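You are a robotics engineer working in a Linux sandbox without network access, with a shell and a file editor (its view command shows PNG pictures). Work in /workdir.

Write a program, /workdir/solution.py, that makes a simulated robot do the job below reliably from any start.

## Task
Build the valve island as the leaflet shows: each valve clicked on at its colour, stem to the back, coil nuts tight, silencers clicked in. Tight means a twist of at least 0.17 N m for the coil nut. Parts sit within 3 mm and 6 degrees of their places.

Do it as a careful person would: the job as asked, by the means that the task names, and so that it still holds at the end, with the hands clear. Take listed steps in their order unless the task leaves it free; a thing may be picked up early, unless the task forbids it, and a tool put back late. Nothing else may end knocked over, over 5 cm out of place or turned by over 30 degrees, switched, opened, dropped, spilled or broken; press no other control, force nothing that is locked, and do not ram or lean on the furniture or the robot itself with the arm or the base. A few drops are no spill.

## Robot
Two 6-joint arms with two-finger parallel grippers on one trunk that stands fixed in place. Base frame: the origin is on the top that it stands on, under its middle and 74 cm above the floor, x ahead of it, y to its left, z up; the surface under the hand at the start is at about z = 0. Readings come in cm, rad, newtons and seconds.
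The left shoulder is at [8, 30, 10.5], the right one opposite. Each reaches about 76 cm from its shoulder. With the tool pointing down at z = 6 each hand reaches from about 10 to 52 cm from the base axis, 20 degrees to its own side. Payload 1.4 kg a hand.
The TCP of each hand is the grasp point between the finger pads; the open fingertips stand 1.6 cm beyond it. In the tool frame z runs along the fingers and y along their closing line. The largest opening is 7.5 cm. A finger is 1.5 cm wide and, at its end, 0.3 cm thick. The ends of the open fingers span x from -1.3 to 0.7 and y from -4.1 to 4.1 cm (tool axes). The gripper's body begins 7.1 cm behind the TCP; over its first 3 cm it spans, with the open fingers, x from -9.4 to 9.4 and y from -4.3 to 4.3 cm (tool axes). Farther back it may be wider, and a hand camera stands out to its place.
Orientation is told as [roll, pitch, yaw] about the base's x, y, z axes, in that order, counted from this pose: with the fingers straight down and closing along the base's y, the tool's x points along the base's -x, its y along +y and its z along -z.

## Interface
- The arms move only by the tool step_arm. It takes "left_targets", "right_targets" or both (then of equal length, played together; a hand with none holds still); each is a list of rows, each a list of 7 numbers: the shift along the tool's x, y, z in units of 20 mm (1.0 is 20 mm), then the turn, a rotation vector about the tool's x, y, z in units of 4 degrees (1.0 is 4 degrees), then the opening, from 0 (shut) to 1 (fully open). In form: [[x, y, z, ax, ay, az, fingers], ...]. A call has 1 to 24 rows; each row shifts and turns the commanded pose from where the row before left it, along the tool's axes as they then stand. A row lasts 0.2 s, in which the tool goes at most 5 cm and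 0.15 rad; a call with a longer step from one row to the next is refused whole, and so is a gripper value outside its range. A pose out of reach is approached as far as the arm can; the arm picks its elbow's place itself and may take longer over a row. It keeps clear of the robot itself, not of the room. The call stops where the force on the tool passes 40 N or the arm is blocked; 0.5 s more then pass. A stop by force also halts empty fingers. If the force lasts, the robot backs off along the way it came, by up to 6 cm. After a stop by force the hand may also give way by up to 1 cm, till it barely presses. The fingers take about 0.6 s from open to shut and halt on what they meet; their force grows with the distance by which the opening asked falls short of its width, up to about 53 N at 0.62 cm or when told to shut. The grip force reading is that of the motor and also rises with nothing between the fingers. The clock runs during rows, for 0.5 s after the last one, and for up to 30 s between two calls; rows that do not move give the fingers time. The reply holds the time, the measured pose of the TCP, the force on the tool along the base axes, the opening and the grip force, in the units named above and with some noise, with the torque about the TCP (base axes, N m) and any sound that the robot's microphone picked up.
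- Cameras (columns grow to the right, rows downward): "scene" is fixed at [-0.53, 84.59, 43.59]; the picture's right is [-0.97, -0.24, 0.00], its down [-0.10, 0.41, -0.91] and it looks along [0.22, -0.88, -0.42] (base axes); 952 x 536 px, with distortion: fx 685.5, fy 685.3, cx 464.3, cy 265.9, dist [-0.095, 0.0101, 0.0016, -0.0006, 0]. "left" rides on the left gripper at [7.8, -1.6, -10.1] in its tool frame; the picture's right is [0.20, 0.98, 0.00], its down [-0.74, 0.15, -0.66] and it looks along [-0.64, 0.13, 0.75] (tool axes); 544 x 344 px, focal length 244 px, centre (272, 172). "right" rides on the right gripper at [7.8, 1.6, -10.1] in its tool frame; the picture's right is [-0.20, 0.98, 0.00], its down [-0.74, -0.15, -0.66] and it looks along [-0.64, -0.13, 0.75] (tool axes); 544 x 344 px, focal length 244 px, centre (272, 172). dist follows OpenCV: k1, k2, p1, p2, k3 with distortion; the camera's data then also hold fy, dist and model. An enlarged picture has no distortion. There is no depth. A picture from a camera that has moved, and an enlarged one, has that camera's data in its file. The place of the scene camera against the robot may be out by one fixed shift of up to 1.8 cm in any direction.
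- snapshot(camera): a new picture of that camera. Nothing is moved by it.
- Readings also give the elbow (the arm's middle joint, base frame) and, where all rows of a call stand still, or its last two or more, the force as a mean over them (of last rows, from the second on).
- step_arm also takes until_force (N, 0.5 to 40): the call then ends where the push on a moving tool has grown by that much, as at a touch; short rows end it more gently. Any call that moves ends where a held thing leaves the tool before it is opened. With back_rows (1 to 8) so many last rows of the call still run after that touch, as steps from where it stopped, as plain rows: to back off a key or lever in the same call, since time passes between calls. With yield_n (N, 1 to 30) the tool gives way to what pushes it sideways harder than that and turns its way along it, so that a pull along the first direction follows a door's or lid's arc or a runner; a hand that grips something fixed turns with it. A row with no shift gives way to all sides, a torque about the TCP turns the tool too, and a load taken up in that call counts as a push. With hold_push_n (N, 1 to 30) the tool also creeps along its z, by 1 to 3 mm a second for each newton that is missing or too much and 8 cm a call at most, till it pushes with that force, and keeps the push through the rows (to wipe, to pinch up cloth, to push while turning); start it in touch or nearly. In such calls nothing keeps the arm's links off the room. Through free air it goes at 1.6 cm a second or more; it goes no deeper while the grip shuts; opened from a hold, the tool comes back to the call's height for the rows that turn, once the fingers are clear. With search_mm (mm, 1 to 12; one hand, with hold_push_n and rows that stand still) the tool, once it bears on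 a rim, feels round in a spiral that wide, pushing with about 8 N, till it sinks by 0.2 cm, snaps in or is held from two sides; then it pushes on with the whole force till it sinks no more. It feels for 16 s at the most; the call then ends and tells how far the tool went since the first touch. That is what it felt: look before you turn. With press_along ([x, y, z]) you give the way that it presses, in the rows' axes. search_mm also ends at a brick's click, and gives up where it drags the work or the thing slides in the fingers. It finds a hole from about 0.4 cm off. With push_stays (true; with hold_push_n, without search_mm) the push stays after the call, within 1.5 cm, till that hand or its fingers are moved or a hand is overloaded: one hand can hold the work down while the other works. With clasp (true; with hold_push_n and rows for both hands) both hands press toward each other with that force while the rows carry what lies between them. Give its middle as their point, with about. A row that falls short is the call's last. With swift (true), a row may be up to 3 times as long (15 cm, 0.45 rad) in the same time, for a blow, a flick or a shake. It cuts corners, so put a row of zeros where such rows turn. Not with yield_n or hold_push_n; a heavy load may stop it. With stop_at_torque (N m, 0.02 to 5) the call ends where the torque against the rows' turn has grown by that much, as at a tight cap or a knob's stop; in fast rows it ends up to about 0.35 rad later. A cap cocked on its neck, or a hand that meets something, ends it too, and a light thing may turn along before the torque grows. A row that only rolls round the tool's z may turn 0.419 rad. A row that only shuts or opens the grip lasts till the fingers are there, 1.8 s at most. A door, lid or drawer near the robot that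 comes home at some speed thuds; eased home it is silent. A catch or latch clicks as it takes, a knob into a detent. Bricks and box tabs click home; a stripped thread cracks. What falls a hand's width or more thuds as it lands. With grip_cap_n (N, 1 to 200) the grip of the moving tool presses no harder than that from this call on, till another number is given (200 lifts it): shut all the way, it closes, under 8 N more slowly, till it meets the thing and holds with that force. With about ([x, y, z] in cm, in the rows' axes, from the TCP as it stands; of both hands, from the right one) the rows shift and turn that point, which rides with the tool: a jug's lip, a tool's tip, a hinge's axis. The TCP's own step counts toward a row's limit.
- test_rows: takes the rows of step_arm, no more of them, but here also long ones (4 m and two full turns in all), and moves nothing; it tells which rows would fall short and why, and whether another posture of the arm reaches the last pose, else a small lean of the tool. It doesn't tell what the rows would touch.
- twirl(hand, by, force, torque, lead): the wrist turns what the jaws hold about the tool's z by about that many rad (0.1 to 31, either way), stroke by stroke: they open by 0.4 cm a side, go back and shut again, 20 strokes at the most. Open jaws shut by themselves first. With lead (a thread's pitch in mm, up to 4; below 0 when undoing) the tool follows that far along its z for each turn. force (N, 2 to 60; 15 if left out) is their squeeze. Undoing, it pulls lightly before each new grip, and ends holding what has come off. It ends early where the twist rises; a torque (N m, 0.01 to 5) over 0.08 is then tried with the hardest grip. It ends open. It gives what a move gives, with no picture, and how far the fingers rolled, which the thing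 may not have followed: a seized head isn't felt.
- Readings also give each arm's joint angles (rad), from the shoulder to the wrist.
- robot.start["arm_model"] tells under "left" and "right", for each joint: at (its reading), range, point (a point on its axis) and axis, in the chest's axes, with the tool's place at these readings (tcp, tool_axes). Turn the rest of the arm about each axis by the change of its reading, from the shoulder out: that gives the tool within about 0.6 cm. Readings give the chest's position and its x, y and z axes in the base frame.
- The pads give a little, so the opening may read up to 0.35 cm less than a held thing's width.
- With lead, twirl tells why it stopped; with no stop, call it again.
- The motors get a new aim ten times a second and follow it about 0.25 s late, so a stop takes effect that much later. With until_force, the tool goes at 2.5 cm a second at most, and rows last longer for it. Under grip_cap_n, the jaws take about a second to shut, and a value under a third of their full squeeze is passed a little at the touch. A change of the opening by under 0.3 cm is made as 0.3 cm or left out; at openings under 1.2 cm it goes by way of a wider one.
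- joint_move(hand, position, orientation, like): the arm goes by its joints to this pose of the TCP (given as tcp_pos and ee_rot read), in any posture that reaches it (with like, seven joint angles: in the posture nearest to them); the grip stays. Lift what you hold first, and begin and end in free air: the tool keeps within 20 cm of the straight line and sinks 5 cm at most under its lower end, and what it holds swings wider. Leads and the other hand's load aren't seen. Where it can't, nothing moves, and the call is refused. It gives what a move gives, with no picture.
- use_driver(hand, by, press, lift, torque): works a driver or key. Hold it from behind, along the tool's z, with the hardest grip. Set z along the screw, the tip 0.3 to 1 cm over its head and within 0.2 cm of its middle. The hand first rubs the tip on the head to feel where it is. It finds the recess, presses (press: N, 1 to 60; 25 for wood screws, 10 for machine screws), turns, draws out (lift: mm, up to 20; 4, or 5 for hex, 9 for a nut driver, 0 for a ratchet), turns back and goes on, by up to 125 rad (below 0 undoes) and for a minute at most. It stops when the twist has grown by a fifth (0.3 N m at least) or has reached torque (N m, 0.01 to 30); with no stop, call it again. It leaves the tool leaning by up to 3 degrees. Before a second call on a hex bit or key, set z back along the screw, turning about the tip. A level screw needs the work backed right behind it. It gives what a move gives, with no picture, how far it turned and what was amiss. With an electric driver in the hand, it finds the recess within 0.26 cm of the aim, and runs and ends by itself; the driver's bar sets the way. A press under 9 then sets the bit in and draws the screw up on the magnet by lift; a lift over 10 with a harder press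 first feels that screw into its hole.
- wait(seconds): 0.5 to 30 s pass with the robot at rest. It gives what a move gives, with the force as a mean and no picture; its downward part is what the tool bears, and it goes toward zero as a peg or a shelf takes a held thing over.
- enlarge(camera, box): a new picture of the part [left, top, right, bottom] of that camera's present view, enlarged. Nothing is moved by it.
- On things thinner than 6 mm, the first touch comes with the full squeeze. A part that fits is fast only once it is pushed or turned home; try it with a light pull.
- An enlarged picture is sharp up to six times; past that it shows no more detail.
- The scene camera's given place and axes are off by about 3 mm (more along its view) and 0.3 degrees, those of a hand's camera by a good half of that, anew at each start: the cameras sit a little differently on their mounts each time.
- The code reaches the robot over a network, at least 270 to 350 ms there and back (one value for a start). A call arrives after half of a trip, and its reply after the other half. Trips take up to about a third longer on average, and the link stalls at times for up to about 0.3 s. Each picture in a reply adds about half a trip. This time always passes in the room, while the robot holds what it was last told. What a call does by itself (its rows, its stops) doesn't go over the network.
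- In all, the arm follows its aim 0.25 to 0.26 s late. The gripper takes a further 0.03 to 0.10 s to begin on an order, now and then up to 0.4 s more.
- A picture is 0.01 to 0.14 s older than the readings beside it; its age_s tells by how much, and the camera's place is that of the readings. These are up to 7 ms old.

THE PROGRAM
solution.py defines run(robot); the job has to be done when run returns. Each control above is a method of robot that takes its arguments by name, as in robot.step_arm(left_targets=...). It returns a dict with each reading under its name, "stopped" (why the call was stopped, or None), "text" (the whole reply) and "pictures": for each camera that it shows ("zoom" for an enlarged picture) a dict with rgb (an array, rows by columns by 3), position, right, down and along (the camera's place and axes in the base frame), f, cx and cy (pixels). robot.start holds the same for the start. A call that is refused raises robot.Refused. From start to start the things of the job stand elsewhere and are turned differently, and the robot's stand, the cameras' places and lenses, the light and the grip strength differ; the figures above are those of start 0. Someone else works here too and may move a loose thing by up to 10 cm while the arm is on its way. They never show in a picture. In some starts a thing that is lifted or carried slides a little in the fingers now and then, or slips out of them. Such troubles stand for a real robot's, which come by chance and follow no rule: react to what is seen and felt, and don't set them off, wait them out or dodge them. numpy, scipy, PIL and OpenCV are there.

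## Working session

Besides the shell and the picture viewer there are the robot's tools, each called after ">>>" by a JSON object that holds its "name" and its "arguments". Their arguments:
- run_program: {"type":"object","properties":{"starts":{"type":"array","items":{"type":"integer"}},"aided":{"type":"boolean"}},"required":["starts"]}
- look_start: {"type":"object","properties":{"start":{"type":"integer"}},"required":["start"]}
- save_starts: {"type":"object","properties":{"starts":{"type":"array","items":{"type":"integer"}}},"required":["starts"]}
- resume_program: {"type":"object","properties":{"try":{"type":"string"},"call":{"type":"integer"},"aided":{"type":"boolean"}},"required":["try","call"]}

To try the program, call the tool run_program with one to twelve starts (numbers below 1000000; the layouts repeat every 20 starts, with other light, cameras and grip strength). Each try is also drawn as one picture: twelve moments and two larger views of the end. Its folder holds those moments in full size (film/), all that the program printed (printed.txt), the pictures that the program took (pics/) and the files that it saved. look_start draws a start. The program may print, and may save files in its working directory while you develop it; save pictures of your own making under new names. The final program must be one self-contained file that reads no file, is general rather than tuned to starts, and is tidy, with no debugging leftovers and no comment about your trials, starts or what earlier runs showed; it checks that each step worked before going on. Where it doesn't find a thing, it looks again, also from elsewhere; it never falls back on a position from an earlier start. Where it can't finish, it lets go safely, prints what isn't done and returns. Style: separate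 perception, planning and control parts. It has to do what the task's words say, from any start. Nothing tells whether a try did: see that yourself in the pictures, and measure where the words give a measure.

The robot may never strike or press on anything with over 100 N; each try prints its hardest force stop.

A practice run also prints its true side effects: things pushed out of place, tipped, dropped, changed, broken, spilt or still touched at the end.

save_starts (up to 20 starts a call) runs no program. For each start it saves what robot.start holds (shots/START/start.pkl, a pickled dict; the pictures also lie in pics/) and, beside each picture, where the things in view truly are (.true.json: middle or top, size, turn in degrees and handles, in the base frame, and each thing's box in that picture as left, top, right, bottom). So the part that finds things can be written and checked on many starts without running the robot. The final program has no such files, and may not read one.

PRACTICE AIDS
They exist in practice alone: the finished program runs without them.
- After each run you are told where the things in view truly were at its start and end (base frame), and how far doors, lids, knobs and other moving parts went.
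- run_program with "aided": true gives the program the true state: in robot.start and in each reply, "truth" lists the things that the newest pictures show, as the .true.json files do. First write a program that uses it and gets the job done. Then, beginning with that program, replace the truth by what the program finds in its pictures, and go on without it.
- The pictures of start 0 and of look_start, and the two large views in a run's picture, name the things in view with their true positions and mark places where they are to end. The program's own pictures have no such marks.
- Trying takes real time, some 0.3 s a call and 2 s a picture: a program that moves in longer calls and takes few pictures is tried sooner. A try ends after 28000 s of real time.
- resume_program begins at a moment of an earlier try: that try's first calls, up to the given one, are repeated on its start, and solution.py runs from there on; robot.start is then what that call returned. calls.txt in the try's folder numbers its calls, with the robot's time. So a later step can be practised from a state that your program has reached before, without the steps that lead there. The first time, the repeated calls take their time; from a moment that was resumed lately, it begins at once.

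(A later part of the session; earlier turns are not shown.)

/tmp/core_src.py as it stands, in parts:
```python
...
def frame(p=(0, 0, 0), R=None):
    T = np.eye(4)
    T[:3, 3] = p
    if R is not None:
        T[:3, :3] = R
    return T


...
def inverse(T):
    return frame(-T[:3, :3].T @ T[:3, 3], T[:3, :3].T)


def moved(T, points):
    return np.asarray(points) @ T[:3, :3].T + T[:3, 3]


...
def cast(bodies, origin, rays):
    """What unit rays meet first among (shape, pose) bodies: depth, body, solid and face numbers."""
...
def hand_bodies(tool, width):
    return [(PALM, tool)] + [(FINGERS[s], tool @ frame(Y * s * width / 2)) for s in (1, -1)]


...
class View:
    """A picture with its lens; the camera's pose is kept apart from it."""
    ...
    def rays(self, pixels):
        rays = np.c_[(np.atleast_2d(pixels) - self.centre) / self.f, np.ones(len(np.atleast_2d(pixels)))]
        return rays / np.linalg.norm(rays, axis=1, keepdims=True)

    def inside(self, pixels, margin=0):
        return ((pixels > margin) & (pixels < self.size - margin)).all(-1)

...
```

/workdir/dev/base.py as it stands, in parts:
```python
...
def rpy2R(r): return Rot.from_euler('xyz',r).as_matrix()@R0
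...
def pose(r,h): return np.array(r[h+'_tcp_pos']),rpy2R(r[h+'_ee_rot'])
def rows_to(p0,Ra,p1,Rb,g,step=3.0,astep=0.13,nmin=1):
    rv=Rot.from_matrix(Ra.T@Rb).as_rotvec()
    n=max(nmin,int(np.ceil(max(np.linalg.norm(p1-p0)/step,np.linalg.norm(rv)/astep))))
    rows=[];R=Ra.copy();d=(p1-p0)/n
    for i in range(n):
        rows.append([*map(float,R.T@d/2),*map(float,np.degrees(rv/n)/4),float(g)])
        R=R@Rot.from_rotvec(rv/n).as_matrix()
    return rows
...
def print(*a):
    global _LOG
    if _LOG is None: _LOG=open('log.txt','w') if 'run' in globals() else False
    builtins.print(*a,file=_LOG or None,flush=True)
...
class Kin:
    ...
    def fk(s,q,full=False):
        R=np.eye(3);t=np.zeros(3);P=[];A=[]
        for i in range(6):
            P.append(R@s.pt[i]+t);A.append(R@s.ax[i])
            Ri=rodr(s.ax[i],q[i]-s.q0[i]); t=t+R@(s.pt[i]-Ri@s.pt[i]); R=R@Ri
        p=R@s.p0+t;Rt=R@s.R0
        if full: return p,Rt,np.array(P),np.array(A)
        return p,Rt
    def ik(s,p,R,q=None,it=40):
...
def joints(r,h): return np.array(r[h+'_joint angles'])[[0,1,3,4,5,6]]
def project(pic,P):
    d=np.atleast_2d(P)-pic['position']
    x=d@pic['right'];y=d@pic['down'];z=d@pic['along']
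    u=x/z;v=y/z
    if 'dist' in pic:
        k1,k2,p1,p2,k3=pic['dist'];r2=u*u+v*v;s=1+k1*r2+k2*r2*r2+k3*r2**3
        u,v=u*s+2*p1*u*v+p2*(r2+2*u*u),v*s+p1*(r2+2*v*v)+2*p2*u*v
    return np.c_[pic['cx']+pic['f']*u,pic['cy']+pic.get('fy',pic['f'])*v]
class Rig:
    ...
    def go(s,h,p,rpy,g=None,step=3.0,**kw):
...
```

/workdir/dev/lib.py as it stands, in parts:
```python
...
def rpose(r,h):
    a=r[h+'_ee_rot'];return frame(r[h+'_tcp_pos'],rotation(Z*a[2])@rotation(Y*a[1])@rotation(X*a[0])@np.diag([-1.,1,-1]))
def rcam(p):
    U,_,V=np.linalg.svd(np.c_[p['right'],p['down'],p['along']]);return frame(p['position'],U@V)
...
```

```bash
cd /workdir; grep -v '^go' runs/008_start4/log.txt | tr -s ' '
```

```text
arrive e=[-0.23 0.53 0.02] rot=[-0.1 0.4 -1.2] dq=[ -6 -16 23 -5 -7 -29] t=4.0 F=[-3.1, 2.3, -1.5]
wait 0.5 e=[-0.24 0.47 0.04] rot=[-0.2 0.3 -0.7] dq=[ -6 -16 23 -5 -5 -19] t=5.3 F=[-4.0, 3.7, -1.8]
wait 1 e=[-0.23 0.46 0.05] rot=[-0.2 0.3 -0.7] dq=[ -6 -15 21 -5 -5 -19] t=7.2 F=[-3.5, 3.2, -1.6]
wait 2 e=[-0.21 0.44 0.06] rot=[-0.2 0.3 -0.7] dq=[ -6 -15 21 -5 -5 -19] t=10.0 F=[-2.5, 3.8, -1.2]
wait 4 e=[-0.19 0.41 0.05] rot=[-0.2 0.2 -0.7] dq=[ -6 -15 19 -5 -5 -17] t=14.9 F=[-2.2, 3.2, -0.5]
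wait 8 e=[-0.15 0.37 0.07] rot=[-0.3 0.2 -0.6] dq=[ -6 -13 18 -5 -5 -17] t=23.7 F=[-2.5, 1.9, -0.1]
step 0 0.2 e=[-0.04 0.3 0.13] rot=[-0.4 0.1 -0.6] dq=[ -6 -13 14 -5 -5 -17] t=24.8 F=[-3.0, 2.6, -0.4]
step 0 0.4 e=[0.11 0.18 0.19] rot=[-0.5 -0.1 -0.5] dq=[ -8 -9 5 -4 -5 -17] t=25.9 F=[-3.4, 3.8, -2.0]
step 0 0.6000000000000001 e=[0.28 0.09 0.1 ] rot=[-0.5 -0.1 -0.4] dq=[-10 -1 -3 -4 -5 -17] t=27.0 F=[-3.3, 2.5, -2.0]
step 0 0.8 e=[ 0.42 -0.03 0.13] rot=[-0.6 -0.2 -0.4] dq=[-10 5 -12 -2 -5 -17] t=28.0 F=[-4.2, 3.2, -1.6]
step 0 0.6000000000000001 e=[ 0.41 -0.01 0.14] rot=[-0.6 -0.1 -0.4] dq=[-10 5 -12 -2 -5 -17] t=29.1 F=[-3.0, 1.8, -2.1]
step 0 0.4 e=[ 0.36 -0.03 0.17] rot=[-0.6 -0.1 -0.5] dq=[ -8 3 -12 -2 -5 -17] t=30.1 F=[-1.6, 1.8, -1.3]
step 0 0.2 e=[ 0.32 -0.06 0.18] rot=[-0.6 -0.1 -0.6] dq=[ -6 3 -10 -2 -5 -17] t=31.2 F=[-0.4, 0.1, -0.2]
step 0 0.0 e=[ 0.28 -0.1 0.16] rot=[-0.6 -0.1 -0.5] dq=[ -5 3 -10 -2 -5 -13] t=32.2 F=[1.6, -0.5, 0.4]
step 1 0.2 e=[ 0.21 -0.01 0.04] rot=[-0.4 0. -0.4] dq=[ -6 3 -5 -2 -5 -13] t=33.3 F=[2.5, -0.6, 2.0]
step 1 0.4 e=[ 0.14 0.17 -0.08] rot=[-0.1 0.3 -0.3] dq=[ -8 3 2 -2 -5 -13] t=34.4 F=[2.8, -1.6, 1.4]
step 1 0.6000000000000001 e=[ 0.07 0.33 -0.2 ] rot=[ 0.1 0.5 -0.2] dq=[-10 3 7 -2 -5 -15] t=35.5 F=[2.7, -2.6, 1.2]
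step 1 0.8 e=[-0.08 0.55 -0.42] rot=[ 0.5 0.9 -0.2] dq=[-12 1 18 -2 -5 -15] t=36.5 F=[4.0, -3.0, 0.9]
step 1 0.6000000000000001 e=[-0.11 0.53 -0.42] rot=[ 0.5 0.9 -0.2] dq=[-10 1 18 -2 -5 -15] t=37.6 F=[1.8, -2.0, 0.3]
step 1 0.4 e=[-0.17 0.49 -0.43] rot=[ 0.5 0.9 -0.3] dq=[ -8 1 18 -2 -5 -13] t=38.7 F=[0.7, -1.7, -0.3]
step 1 0.2 e=[-0.2 0.46 -0.42] rot=[ 0.5 0.9 -0.4] dq=[ -6 1 18 -2 -5 -13] t=39.7 F=[0.4, 0.0, -0.9]
step 1 0.0 e=[-0.16 0.35 -0.36] rot=[ 0.4 0.8 -0.4] dq=[ -5 1 14 -2 -5 -13] t=40.8 F=[-1.1, 2.3, -2.3]
step 2 0.2 e=[-0.11 0.29 -0.24] rot=[ 0.3 0.7 -0.4] dq=[ -5 1 11 0 -5 -13] t=41.8 F=[-1.1, 2.4, -1.9]
step 2 0.4 e=[-0.07 0.21 0. ] rot=[ 0.1 0.6 -0.4] dq=[ -5 1 -2 7 -5 -13] t=42.9 F=[-1.3, 1.9, -1.3]
step 2 0.6000000000000001 e=[-0.17 0.33 0.04] rot=[ 0.4 0.8 -0.4] dq=[ -5 1 -2 14 -5 -13] t=43.9 F=[-1.3, 2.5, -1.8]
step 2 0.8 e=[-0.1 0.27 0.32] rot=[ 0.3 0.7 -0.5] dq=[ -5 1 -12 23 -5 -13] t=45.0 F=[-2.3, 2.4, -1.8]
step 2 0.6000000000000001 e=[-0.11 0.27 0.32] rot=[ 0.3 0.7 -0.5] dq=[ -5 1 -12 23 -5 -13] t=46.1 F=[-0.3, 0.0, -0.2]
step 2 0.4 e=[-0.11 0.25 0.32] rot=[ 0.3 0.7 -0.4] dq=[ -5 1 -12 23 -5 -12] t=47.2 F=[-0.1, 0.5, -1.0]
step 2 0.2 e=[0. 0.11 0.28] rot=[ 0. 0.4 -0.4] dq=[ -5 1 -12 16 -5 -12] t=48.2 F=[2.2, -0.6, 0.3]
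step 2 0.0 e=[0.09 0.05 0.22] rot=[-0.2 0.2 -0.4] dq=[ -5 1 -10 9 -5 -12] t=49.2 F=[1.2, -0.9, 1.7]
arrive e=[-0.21 0.18 0.35] rot=[ 0.9 -0.5 0.7] dq=[ 8 -8 -3 17 17 20] t=51.8 F=[-0.6, -1.2, 0.5]
 iter e=[ 0.11 -0.14 0.32] rot=[-0.6 -0.4 -0.2] dq=[-1 -6 -5 -2 -4 -5] t=52.8 F=[-1.4, 2.1, 1.8]
 iter e=[ 0.23 -0.33 0.15] rot=[-1. -0.4 -0.3] dq=[ -1 -1 -5 -12 -7 -6] t=53.8 F=[-0.7, 0.0, 1.1]
 iter e=[ 0.09 -0.12 -0.08] rot=[-0.6 -0.1 -0.3] dq=[ -1 -1 4 -12 -5 -6] t=54.9 F=[-1.6, -0.1, 0.4]
 iter e=[ 0.05 0. -0.13] rot=[-0.3 0.1 -0.2] dq=[-3 1 4 -9 -5 -6] t=55.9 F=[-1.7, -0.1, 1.5]
 iter e=[-0.25 0.29 -0.18] rot=[ 0.6 0.9 -0.2] dq=[-3 5 4 9 -4 -6] t=57.0 F=[-2.4, 2.2, -0.7]
arrive e=[-0.06 -0.05 0.11] rot=[-1.5 -0.3 -1.3] dq=[ -3 -18 21 -24 -14 -24] t=59.5 F=[-3.4, 3.4, -1.7]
 iter e=[-0.1 0.25 0.23] rot=[0.7 0. 0.6] dq=[ 1 -4 -3 14 9 11] t=60.5 F=[-4.1, 3.1, -0.8]
 iter e=[-0.11 0.25 0.1 ] rot=[0.9 0.2 0.9] dq=[-1 1 -5 17 9 15] t=61.6 F=[-3.8, 2.9, -2.3]
 iter e=[0.08 0.05 0.01] rot=[ 0.3 -0.1 0.6] dq=[-1 3 -5 5 5 9] t=62.6 F=[-2.4, 2.2, -0.2]
 iter e=[ 0.04 -0.04 0. ] rot=[ 0. 0. -0.2] dq=[-1 3 -5 2 0 -3] t=63.7 F=[-3.6, 3.3, -0.9]
 iter e=[ 0.13 -0.13 -0.03] rot=[-0.2 -0.2 -0.3] dq=[-1 3 -5 -4 0 -5] t=64.9 F=[-1.1, 0.9, 0.2]
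arrive e=[-0.07 0.04 -0.06] rot=[-0.7 -0.6 0.6] dq=[ -1 -20 30 -26 -2 9] t=67.5 F=[-4.0, 3.2, -2.2]
 iter e=[-0.06 0.06 0.22] rot=[0.1 0.1 0.1] dq=[-1 -2 -5 9 0 1] t=68.5 F=[-3.6, 3.1, -1.7]
 iter e=[-0.17 0.13 0.15] rot=[ 0.4 0.4 -0. ] dq=[-1 1 -5 14 0 1] t=69.6 F=[-3.0, 3.7, -0.7]
 iter e=[-0.12 0.07 -0.03] rot=[ 0.4 0.5 -0.4] dq=[ 1 6 -5 10 0 -5] t=70.8 F=[-2.0, 1.4, -0.5]
 iter e=[ 0.14 -0.11 -0.08] rot=[-0.1 0. -0.2] dq=[-1 6 -5 -2 -2 -5] t=71.8 F=[-0.9, 1.0, 1.4]
 iter e=[ 0.23 -0.21 -0.08] rot=[-0.4 -0.2 -0.2] dq=[-1 5 -5 -9 -2 -5] t=72.9 F=[1.2, -1.5, 0.6]
arrive e=[-0.22 0.63 -0.45] rot=[3. 0.5 0.8] dq=[ 4 19 -5 31 29 18] t=75.4 F=[3.0, -2.9, 0.5]
 dither e=[ 0.01 0.22 -0.5 ] rot=[ 0.7 0.4 -0. ] dq=[-3 10 9 -5 3 -3] t=79.3 F=[-0.4, 0.0, 0.2]
 wait e=[ 0.02 0.21 -0.49] rot=[ 0.6 0.4 -0. ] dq=[-3 10 7 -5 3 -3] t=82.1 F=[-0.8, 1.5, -0.7]
arrive e=[-0.11 0.04 0.06] rot=[-1.2 -0.3 -0.6] dq=[ -3 -22 26 -26 -11 -13] t=84.7 F=[-2.9, 3.6, -1.3]
 dither e=[-0.06 0.19 -0.11] rot=[0.3 0.1 0.1] dq=[-1 -2 7 -2 2 1] t=88.5 F=[0.2, -0.6, -0.6]
 wait e=[-0.05 0.19 -0.1 ] rot=[0.3 0.1 0.1] dq=[-1 -2 7 -2 2 1] t=91.3 F=[0.1, 0.5, 0.3]
arrive e=[-0.24 0.28 -0.16] rot=[1.9 0.8 1. ] dq=[ 2 17 -14 31 12 20] t=93.8 F=[2.0, -2.9, 0.9]
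 dither e=[-0.08 0.14 -0.66] rot=[ 0.9 0.8 -0. ] dq=[-1 17 5 -2 0 -1] t=97.7 F=[0.5, -1.1, -0.4]
 wait e=[-0.07 0.13 -0.65] rot=[ 0.8 0.7 -0. ] dq=[-1 15 5 -2 2 -1] t=100.5 F=[0.0, -1.4, 0.1]
```

```bash
cd /workdir/dev; cat > k3.py <<'EOF'
from base import *
import re,glob
np.set_printoptions(precision=3,suppress=True,linewidth=170)
d=pickle.load(open('../shots/4/start.pkl','rb'))
for run in('006_start4','006_start24'):
  L=[l for l in open(f'../runs/{run}/printed.txt') if l.startswith('go')]
  for h in('left','right'):
    K=Kin(d['arm_model'][h]);ls=[l for l in L if f' {h} ' in l]
    C=[]
    for l in ls:
        a=re.findall(r'\[([^\]]*)\]',l);C.append((np.array(a[0].split(),float),rpy2R(np.array(a[1].split(),float))))
    lag=[];tau=[];dirs=[];Q=[]
    for i in range(30):
        r=pickle.load(open(f'../runs/{run}/{h[0]}{i:02d}.pkl','rb'))['r']
        q,_=K.ik(*pose(r,h),joints(r,h));qc,_=K.ik(*C[i+1],q)
        (p0,R0_),(p1,R1)=C[i],C[i+1]
        qb,_=K.ik(p0+.85*(p1-p0),R0_@Rot.from_rotvec(.85*Rot.from_matrix(R0_.T@R1).as_rotvec()).as_matrix(),qc)
        p,R,P,A=K.fk(q,True);J=np.r_[np.cross(A,p-P).T/100,A.T]
        tau.append(J.T@np.r_[r[h+'_mean force'],r[h+'_torque']]);lag.append(qc-q);dirs.append(qc-qb);Q.append(q)
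    lag,tau,dirs,Q=map(np.array,(lag,tau,dirs,Q))
    print(run,h)
    for j in range(6):
        k=np.polyfit(lag[:,j],tau[:,j],1);up=dirs[:,j]>.012;dn=dirs[:,j]<-.012
        print('  J%d k=%.1f off=%.2f res=%.2f'%(j+1,k[0],k[1],np.std(tau[:,j]-np.polyval(k,lag[:,j]))),'up %.1f+-%.1f (%d) dn %.1f+-%.1f (%d)'%(lag[up,j].mean()*1e3,lag[up,j].std()*1e3,up.sum(),lag[dn,j].mean()*1e3,lag[dn,j].std()*1e3,dn.sum()))
EOF
python3 k3.py
```

```text
006_start4 left
  J1 k=-32.6 off=0.05 res=0.18 up 3.0+-3.1 (12) dn -2.8+-2.6 (8)
  J2 k=21.3 off=0.17 res=0.23 up 17.2+-5.2 (12) dn -14.8+-8.8 (14)
  J3 k=-76.4 off=-0.13 res=0.63 up 11.1+-4.2 (13) dn -17.0+-9.1 (15)
  J4 k=64.3 off=0.03 res=0.75 up 8.1+-4.9 (14) dn -12.3+-3.5 (9)
  J5 k=-0.6 off=0.02 res=0.07 up 11.6+-1.5 (8) dn -8.8+-2.4 (9)
  J6 k=-4.2 off=-0.01 res=0.14 up 12.0+-3.5 (13) dn -9.8+-2.3 (11)
006_start4 right
  J1 k=-16.7 off=0.04 res=0.21 up 4.8+-3.4 (10) dn -5.5+-3.3 (11)
  J2 k=22.1 off=0.10 res=0.22 up 13.6+-3.5 (15) dn -16.8+-6.1 (13)
  J3 k=-80.3 off=0.22 res=0.53 up 14.3+-4.4 (13) dn -13.7+-6.4 (13)
  J4 k=50.2 off=0.04 res=0.78 up 7.9+-2.8 (14) dn -9.5+-6.8 (8)
  J5 k=2.4 off=0.01 res=0.09 up 11.3+-3.6 (9) dn -16.0+-2.9 (11)
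  J6 k=-4.2 off=-0.03 res=0.14 up 8.7+-3.3 (14) dn -9.3+-2.9 (14)
006_start24 left
  J1 k=-19.9 off=0.05 res=0.24 up 3.3+-2.6 (12) dn -0.9+-1.9 (8)
  J2 k=20.8 off=0.12 res=0.27 up 19.7+-4.8 (12) dn -12.6+-7.7 (14)
  J3 k=-63.3 off=-0.24 res=0.93 up 6.3+-8.0 (13) dn -17.7+-11.6 (15)
  J4 k=50.1 off=-0.02 res=0.88 up 8.4+-5.5 (14) dn -6.5+-7.6 (9)
  J5 k=-2.9 off=0.03 res=0.08 up 11.5+-2.6 (8) dn -9.2+-3.4 (9)
  J6 k=-3.3 off=-0.01 res=0.14 up 13.4+-5.2 (13) dn -8.9+-3.3 (11)
006_start24 right
  J1 k=-12.0 off=0.04 res=0.20 up 5.3+-2.6 (10) dn -3.8+-3.4 (11)
  J2 k=21.0 off=0.11 res=0.25 up 13.9+-5.1 (15) dn -16.9+-6.9 (13)
  J3 k=-80.8 off=0.33 res=0.56 up 15.8+-5.9 (13) dn -11.9+-6.5 (13)
  J4 k=56.6 off=0.02 res=0.78 up 7.7+-4.7 (14) dn -9.1+-5.7 (8)
  J5 k=1.4 off=0.02 res=0.09 up 10.7+-2.4 (9) dn -16.1+-2.0 (11)
  J6 k=-4.2 off=-0.03 res=0.14 up 8.7+-2.7 (14) dn -8.4+-4.4 (14)
```

```bash
cd /workdir; cat dev/base.py > solution.py; cat >> solution.py <<'EOF'
def run(robot):
    G=Rig(robot);h='left';D=[]
    K=Kin(robot.start['arm_model'][h])
    KP=np.array([80,80,80,10,10,10.])
    def path(ps,**kw):
        p0,Ra=G.cmd[h];rows=[]
        for p,R in ps:
            rows+=rows_to(p0,Ra,p,R,0.05,step=4.9,astep=.149);p0,Ra=p,R
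        G.r=robot.step_arm(left_targets=rows,**kw);G.cmd[h]=(p0,Ra)
    def rec(tag):
        q,_=K.ik(*pose(G.r,h),joints(G.r,h));qc,_=K.ik(*G.cmd[h],q)
        D.append((tag,q,qc,G.r.get('left_mean force'),G.r['left_torque']))
        print(tag,G.r['left_tcp_pos'],G.r['left_ee_rot'],'lag',np.round((qc-q)*1000).astype(int),G.r.get('left_mean force',G.r['left_ft_force']),G.r['left_torque'],G.r['stopped'])
        return q
    G.go(h,[26,22,10],[0,0,0],g=.05)
    for P,rpy in(([20,8,0],[0,0,0]),([19,2,0],[0,0,-1.6]),([20,8,0],[.4,-.3,0])):
        R=rpy2R(rpy);P=np.array(P,float)
        G.go(h,P+[0,0,7],R);G.go(h,P+[0,0,3],R,step=1);G.go(h,P+[0,0,1.0],R,step=.4)
        q0=rec('touch');p,Rr,PP,A=K.fk(q0,True);J=np.cross(A,p-PP).T/100
        for f in(5,10,18,26,18,8):
            t=K.fk(q0+J.T@[0,0,-f]/KP);path([t]*4);rec('f%d'%f)
        path([K.fk(q0)]);G.go(h,P+[0,0,7],R);rec('up')
    R=rpy2R([0,0,0]);P=np.array([20,8,0.])
    G.go(h,P+[0,0,3],R)
    G.go(h,P+[0,0,-2],R,step=.4,until_force=8);print(G.r['text'][-700:]);rec('uf')
    G.r=robot.wait(seconds=1);rec('w')
    G.go(h,G.cmd[h][0]+[0,0,4],G.cmd[h][1]);path([G.cmd[h]]*3);rec('up')
    G.go(h,G.cmd[h][0]+[0,0,-2],G.cmd[h][1],step=.5);path([G.cmd[h]]*3);rec('dn')
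    pickle.dump(D,open('D.pkl','wb'))
EOF
```

```text
(no output)
```

>>> {"name": "run_program", "arguments": {"starts": [4], "aided": true}}

```text
start 4: the program ran to its end; ended at 70 s after 41 calls; force stops 0; side effects: none; picture: runs/009_start4/film.png
truly, at the start (base frame, cm): black gasket middle [48.2, 8.8, 1.6], turned -90.0 degrees; solenoid coil middle [20.8, -19.3, 1.4], turned -161.0 degrees; black gasket middle [48.2, 2.8, 1.6], turned -90.0 degrees; solenoid coil middle [32.8, -20.3, 1.4], turned 30.0 degrees; black gasket middle [48.2, -3.2, 1.6], turned -90.0 degrees; solenoid coil middle [42.1, -26.4, 1.4], turned 125.0 degrees; red valve middle [38.4, -4.1, 1.6], turned -153.0 degrees; coil nut middle [34.0, 13.5, 0.7], turned -25.0 degrees; yellow valve middle [40.3, 11.3, 3.4], turned -63.0 degrees; coil nut middle [28.4, 18.7, 0.7], turned -129.0 degrees; blue valve middle [38.9, 4.5, 3.4], turned -88.0 degrees; coil nut middle [43.9, 28.0, 0.7], turned 165.0 degrees; silencer middle [48.2, -9.2, 2.9], turned -90.0 degrees; silencer middle [49.1, -22.2, 0.9], turned 90.0 degrees; valve ball middle [43.7, 36.0, 2.1], turned -90.0 degrees; valve ball middle [43.7, 40.4, 2.1], turned -90.0 degrees
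truly, at the end (base frame, cm): black gasket middle [48.2, 8.8, 1.6], turned -90.0 degrees; solenoid coil middle [20.8, -19.3, 1.4], turned -161.0 degrees; black gasket middle [48.2, 2.8, 1.6], turned -90.0 degrees; solenoid coil middle [32.8, -20.3, 1.4], turned 30.0 degrees; black gasket middle [48.2, -3.2, 1.6], turned -90.0 degrees; solenoid coil middle [42.1, -26.4, 1.4], turned 125.0 degrees; red valve middle [38.4, -4.1, 1.6], turned -153.0 degrees; yellow valve middle [40.3, 11.3, 3.4], turned -63.0 degrees; blue valve middle [38.9, 4.5, 3.4], turned -88.0 degrees; coil nut middle [43.9, 28.0, 0.7], turned 165.0 degrees; silencer middle [48.2, -9.2, 2.9], turned -90.0 degrees; silencer middle [49.1, -22.2, 0.9], turned 90.0 degrees; filter bowl middle [25.7, -52.0, 8.2], turned -90.0 degrees; bowl guard middle [25.7, -52.0, 7.7], turned -90.0 degrees; clogged element middle [25.7, -52.0, 6.9], turned -90.0 degrees; air filter leaflet middle [52.6, -54.0, 13.3], turned -90.0 degrees
```

```bash
cd /workdir; grep -v -e '^go' -e '^right' -e '^chest' runs/009_start4/log.txt | tr -s ' '; grep '^go' runs/009_start4/log.txt | tail -3 | cut -c1-330
```

```text
touch [20.1, 7.97, 1.73] [-0.012, -0.002, -0.009] lag [ 5 18 12 -19 6 14] [0.2, 0.6, 5.8] [0.01, 0.03, -0.06] None
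f5 [20.15, 8.01, 1.73] [-0.012, -0.002, -0.009] lag [ 2 15 13 -13 17 2] [-0.32, 0.43, 4.94] [-0.02, 0.02, -0.03] None
f10 [20.16, 7.98, 1.69] [-0.011, -0.005, -0.009] lag [ 0 29 25 -24 31 0] [0.93, -0.8, 9.78] [0.02, 0.03, 0.03] None
f18 [20.21, 8.0, 1.64] [-0.009, -0.007, -0.009] lag [ 0 52 45 -43 56 -1] [0.3, -0.56, 16.48] [0.06, 0.03, 0.01] None
f26 [20.22, 7.99, 1.57] [-0.007, -0.009, -0.011] lag [ -2 74 65 -62 81 -1] [-0.18, 0.38, 23.95] [0.01, 0.07, 0.04] None
f18 [20.19, 7.98, 1.62] [-0.009, -0.007, -0.009] lag [ -1 51 44 -43 56 -2] [0.28, 0.33, 17.93] [0.0, 0.02, -0.01] None
f8 [20.17, 7.97, 1.68] [-0.011, -0.003, -0.009] lag [ 1 21 21 -19 26 1] [0.17, 0.11, 9.71] [-0.01, -0.02, 0.02] None
up [20.28, 7.78, 6.48] [-0.012, -0.001, -0.007] lag [ 6 -10 -10 30 7 13] [0.7, -0.3, -1.3] [-0.02, -0.04, -0.07] None
touch [19.02, 1.81, 1.75] [0.0, -0.017, -1.586] lag [ 3 18 10 -12 7 -11] [0.3, 0.5, 1.7] [0.03, 0.04, 0.07] None
f5 [19.07, 1.71, 1.72] [0.0, -0.021, -1.583] lag [ 1 17 13 -15 -6 -2] [0.28, -0.76, 4.34] [0.04, 0.0, 0.01] None
f10 [19.07, 1.71, 1.67] [-0.002, -0.021, -1.583] lag [ 2 34 25 -32 -13 -1] [0.72, -1.57, 9.96] [0.06, 0.03, -0.02] None
f18 [19.04, 1.7, 1.58] [-0.002, -0.019, -1.583] lag [ 1 60 45 -60 -26 -2] [0.31, -0.37, 15.68] [0.07, -0.03, 0.0] None
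f26 [18.99, 1.69, 1.52] [-0.003, -0.017, -1.585] lag [ -1 86 65 -90 -39 -2] [0.2, -0.71, 23.27] [0.13, 0.01, -0.03] None
f18 [19.01, 1.7, 1.58] [-0.002, -0.019, -1.585] lag [ 0 60 44 -60 -26 -1] [-0.11, 0.7, 17.44] [-0.03, 0.01, -0.01] None
f8 [19.03, 1.71, 1.66] [0.0, -0.021, -1.585] lag [ 0 28 18 -23 -11 -1] [0.55, -1.05, 9.26] [-0.01, 0.04, 0.02] None
up [19.13, 1.76, 6.11] [-0.001, -0.009, -1.588] lag [ 4 -10 -21 39 4 -8] [0.4, 0.1, -1.5] [-0.08, 0.01, 0.05] None
touch [19.75, 7.78, 1.94] [0.386, -0.293, -0.007] lag [ -6 23 14 -25 10 9] [-2.1, -2.1, 7.5] [-0.03, -0.01, -0.04] None
f5 [19.64, 7.65, 1.92] [0.382, -0.291, -0.007] lag [ -3 15 10 -35 -10 7] [0.15, -1.23, 5.61] [0.01, 0.05, -0.02] None
f10 [19.68, 7.64, 1.85] [0.381, -0.289, -0.003] lag [ -1 27 21 -70 -22 14] [-0.07, -0.95, 9.28] [0.06, -0.03, 0.01] None
f18 [19.54, 7.56, 1.79] [0.377, -0.288, -0.002] lag [ -4 53 33 -125 -42 23] [-0.04, -1.28, 16.75] [-0.01, 0.01, -0.01] None
f26 [19.54, 7.52, 1.72] [0.377, -0.284, 0.0] lag [ -3 73 51 -184 -61 37] [-1.06, 0.88, 22.79] [-0.02, -0.07, -0.02] None
f18 [19.57, 7.57, 1.8] [0.377, -0.286, 0.0] lag [ -2 52 35 -126 -40 24] [-1.16, -0.66, 18.44] [-0.03, -0.1, -0.03] None
f8 [19.69, 7.65, 1.87] [0.38, -0.291, -0.004] lag [ -1 24 15 -54 -18 11] [-0.6, -1.13, 9.85] [-0.03, -0.08, -0.03] None
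up [19.81, 7.8, 6.31] [0.393, -0.291, -0.01] lag [ -5 -5 -19 31 9 11] [-0.1, -0.5, -0.1] [-0.02, 0.06, -0.01] None
joint angles: [0.876, 0.138, 0.0, 2.117, 0.874, 1.576, 0.88]
left_elbow: [9.62, 25.7, 36.69]
left joints allow a turn about the tool's z of: [3.142, -1.047]
stopped in row 9 (left hand): the force on the tool changed by as much as was asked; the commanded pose now lies on the row's line, as far along as the tool got
uf [20.07, 7.97, 1.72] [-0.007, -0.012, 0.004] lag [0 0 0 0 0 0] [0.5, -0.5, 2.5] [-0.02, -0.02, 0.01] stopped in row 9 (left hand): the force on the tool changed by as much as was asked; the commanded pose now lies on the row's line, as far along as the tool got
w [20.02, 8.04, 1.73] [-0.003, -0.009, 0.003] lag [ 0 -1 2 -5 0 1] [-1.25, 1.08, -0.35] [0.0, -0.04, 0.06] None
up [19.86, 8.25, 5.09] [0.017, 0.007, 0.002] lag [ 0 -23 -5 -3 -1 2] [0.16, 0.05, -1.48] [-0.04, -0.04, 0.0] None
dn [20.14, 7.86, 4.12] [-0.005, -0.012, 0.004] lag [ -1 -1 18 -19 -1 -1] [0.25, -0.23, 1.46] [0.03, 0.02, 0.0] None
go [20.  8. -2.] [0. 0. 0.] t=62.5 left p=[20.07, 7.97, 1.72] rot=[-0.007, -0.012, 0.004] F=[0.5, -0.5, 2.5] T=[-0.02, -0.02, 0.01] w=0.37 g=0.2 stop=stopped in row 9 (left hand): the force on the tool changed by as much as was asked; the commanded pose now lies on the row's line, as far along as the tool got ["stopped in row 9 
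go [20.07  7.97  5.72] [-0.007 -0.012  0.004] t=65.7 left p=[20.14, 7.91, 5.02] rot=[0.001, -0.005, 0.002] F=[0.0, 0.1, -1.3] T=[-0.03, -0.01, -0.01] w=0.37 g=0.1 stop=None []
go [20.07  7.97  3.72] [-0.007 -0.012  0.004] t=68.8 left p=[20.05, 7.92, 4.13] rot=[-0.003, -0.009, 0.002] F=[-0.5, -0.2, 1.5] T=[0.05, 0.03, 0.01] w=0.37 g=0.1 stop=None []
```

```bash
cd /workdir/dev; cat > s1.py <<'EOF'
from lib import *
from base import Kin
d=pickle.load(open('../shots/4/start.pkl','rb'));K=Kin(d['arm_model']['left'])
TC=inverse(rpose(d,'left'))@rcam(d['pictures']['left']);print(TC)
v=View(d['pictures']['left'])
U,V=np.meshgrid(np.arange(0,544,4)+2,np.arange(0,344,4)+2)
dep,_=cast(hand_bodies(np.eye(4),0),TC[:3,3],v.rays(np.c_[U.ravel(),V.ravel()])@TC[:3,:3].T)
free=cv2.erode(np.isinf(dep).reshape(U.shape).astype(np.uint8),np.ones((9,9)),borderValue=0)>0
G=np.array([(x,y,0.) for x in np.arange(0,58,2) for y in np.arange(-8,54,2) if np.hypot(x-6,y-30)>9 and np.hypot(x,y)>7])
skin=np.vstack([moved(T,s.corners) for s,T in hand_bodies(np.eye(4),0)]+[TC[:3,3]+[[0,0,0],[2,0,0],[2,0,-2],[1,0,1]]])
rng=np.random.default_rng(0);Q=[];S=[]
while len(Q)<5000:
    q=np.round([rng.uniform(-.6,1.35),rng.uniform(-.7,.5),rng.uniform(.6,2),rng.uniform(1.0,1.45),rng.uniform(.8,2.3),rng.uniform(-1.95,1.95)],1)
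    if q[3]>1.45: continue
    T=frame(*K.fk(q));P=moved(T,skin)
    if P[:,2].min()<16 or P[:,0].max()>42 or P[:,1].min()<-8 or np.hypot(*P[:,:2].T).min()<13 or np.hypot(*(P[:,:2]-[6,30]).T).min()<13: continue
    C=T@TC;g=moved(inverse(C),G);px=v.project(g);ok=(g[:,2]>1)&v.inside(px,1)
    ok[ok]=free[(px[ok,1]/4).astype(int),(px[ok,0]/4).astype(int)]
    dist=np.linalg.norm(g,axis=1);cos=C[2,3]/dist
    Q.append(q);S.append(ok*np.minimum(1,cos**2*36/dist))
Q,S=np.array(Q),np.array(S)
def val(ch):
    s=np.sort(S[ch],0);return (np.sqrt(s[-1])+.5*np.sqrt(s[-2])).mean()
ch=list(range(6))
for it in range(4):
    for k in range(len(ch)):
        o=np.sort(S[ch[:k]+ch[k+1:]],0);a=np.maximum(S,o[-1]);b=np.maximum(np.minimum(S,o[-1]),o[-2])
        ch[k]=int(np.argmax((np.sqrt(a)+.5*np.sqrt(b)-(a<.1)).mean(1)))
ch=sorted(ch,key=lambda c:(Q[c][5]>0,Q[c][0]))
for c in ch: T=frame(*K.fk(Q[c]));print(Q[c].tolist(),T[:3,3],(T@TC)[:3,3],(T@TC)[:3,2])
best=S[ch].max(0);cnt=(S[ch]>.1).sum(0);m={tuple(g[:2]):(b,c) for g,b,c in zip(G,best,cnt)}
for x in np.arange(56,-1,-4): print('%2d'%x,''.join('%d'%min(9,10*m[x,y][0]) if (x,y) in m else ' ' for y in np.arange(52,-9,-2)),'  ',''.join('%d'%m[x,y][1] if (x,y) in m else ' ' for y in np.arange(52,-9,-2)))
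EOF
python3 s1.py
```

```text
[[  0.203  -0.74   -0.641   7.633]
 [  0.979   0.151   0.135  -1.599]
 [ -0.003  -0.655   0.755 -10.177]
 [  0.      0.      0.      1.   ]]
[0.5, -0.3, 1.9, 1.4, 2.3, -1.8] [32.361 31.87  24.363] [30.468 31.802 37.044] [ 0.119 -0.048 -0.992]
[-0.6, -0.1, 1.7, 1.4, 1.1, 1.8] [35.42  36.367 22.112] [37.631 35.838 34.731] [-0.222  0.074 -0.972]
[-0.5, -0.0, 1.5, 1.3, 1.3, 1.3] [38.497 38.034 23.219] [36.878 31.707 34.253] [ 0.095  0.539 -0.837]
[0.0, -0.3, 1.9, 1.4, 1.2, 1.3] [26.709 20.027 19.681] [24.477 16.461 31.793] [ 0.174  0.336 -0.926]
[0.2, -0.0, 1.7, 1.3, 0.9, 1.6] [32.36  10.597 22.191] [32.449 10.973 35.007] [-0.007  0.031 -0.999]
[0.5, 0.0, 1.7, 1.3, 1.1, 1.8] [27.686  5.211 19.756] [28.218  3.001 32.374] [-0.034  0.231 -0.972]
56 5566666655555555555555555555444    2223332322222233444444433333222
52 6677778886666655666666666665555    2233333442222222344444433333333
48 6778888999887666777777777766666    2333333444332222334444432222322
44 7788999999999887788888888877777    2222333344433332234444322222222
40 7889999999999988888899999998887    2222333322232222232233222222222
36 7889999999999989999999999999998    2223333111222122222232122222222
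32 7778889999999888999999499999999    2322222221122111222222122222222
28 6677888999999977999999499999999    2222222222122211222222122333222
24 6677788899988999999999998999999    2222222222322322222333222332222
20 6667778888889999999999999999996    2222222223442223333333333322221
16 5566677777788999999998899998885    2222223333322233444443333222221
12 55556666       8899987777777774    22222233       4444443333222221
 8 4445555         777776666666664    2222332         444443332222221
 4 3334444         66666555     53    2223222         44444332     21
 0 22223334       33444444       3    22111123       33333333       1
```

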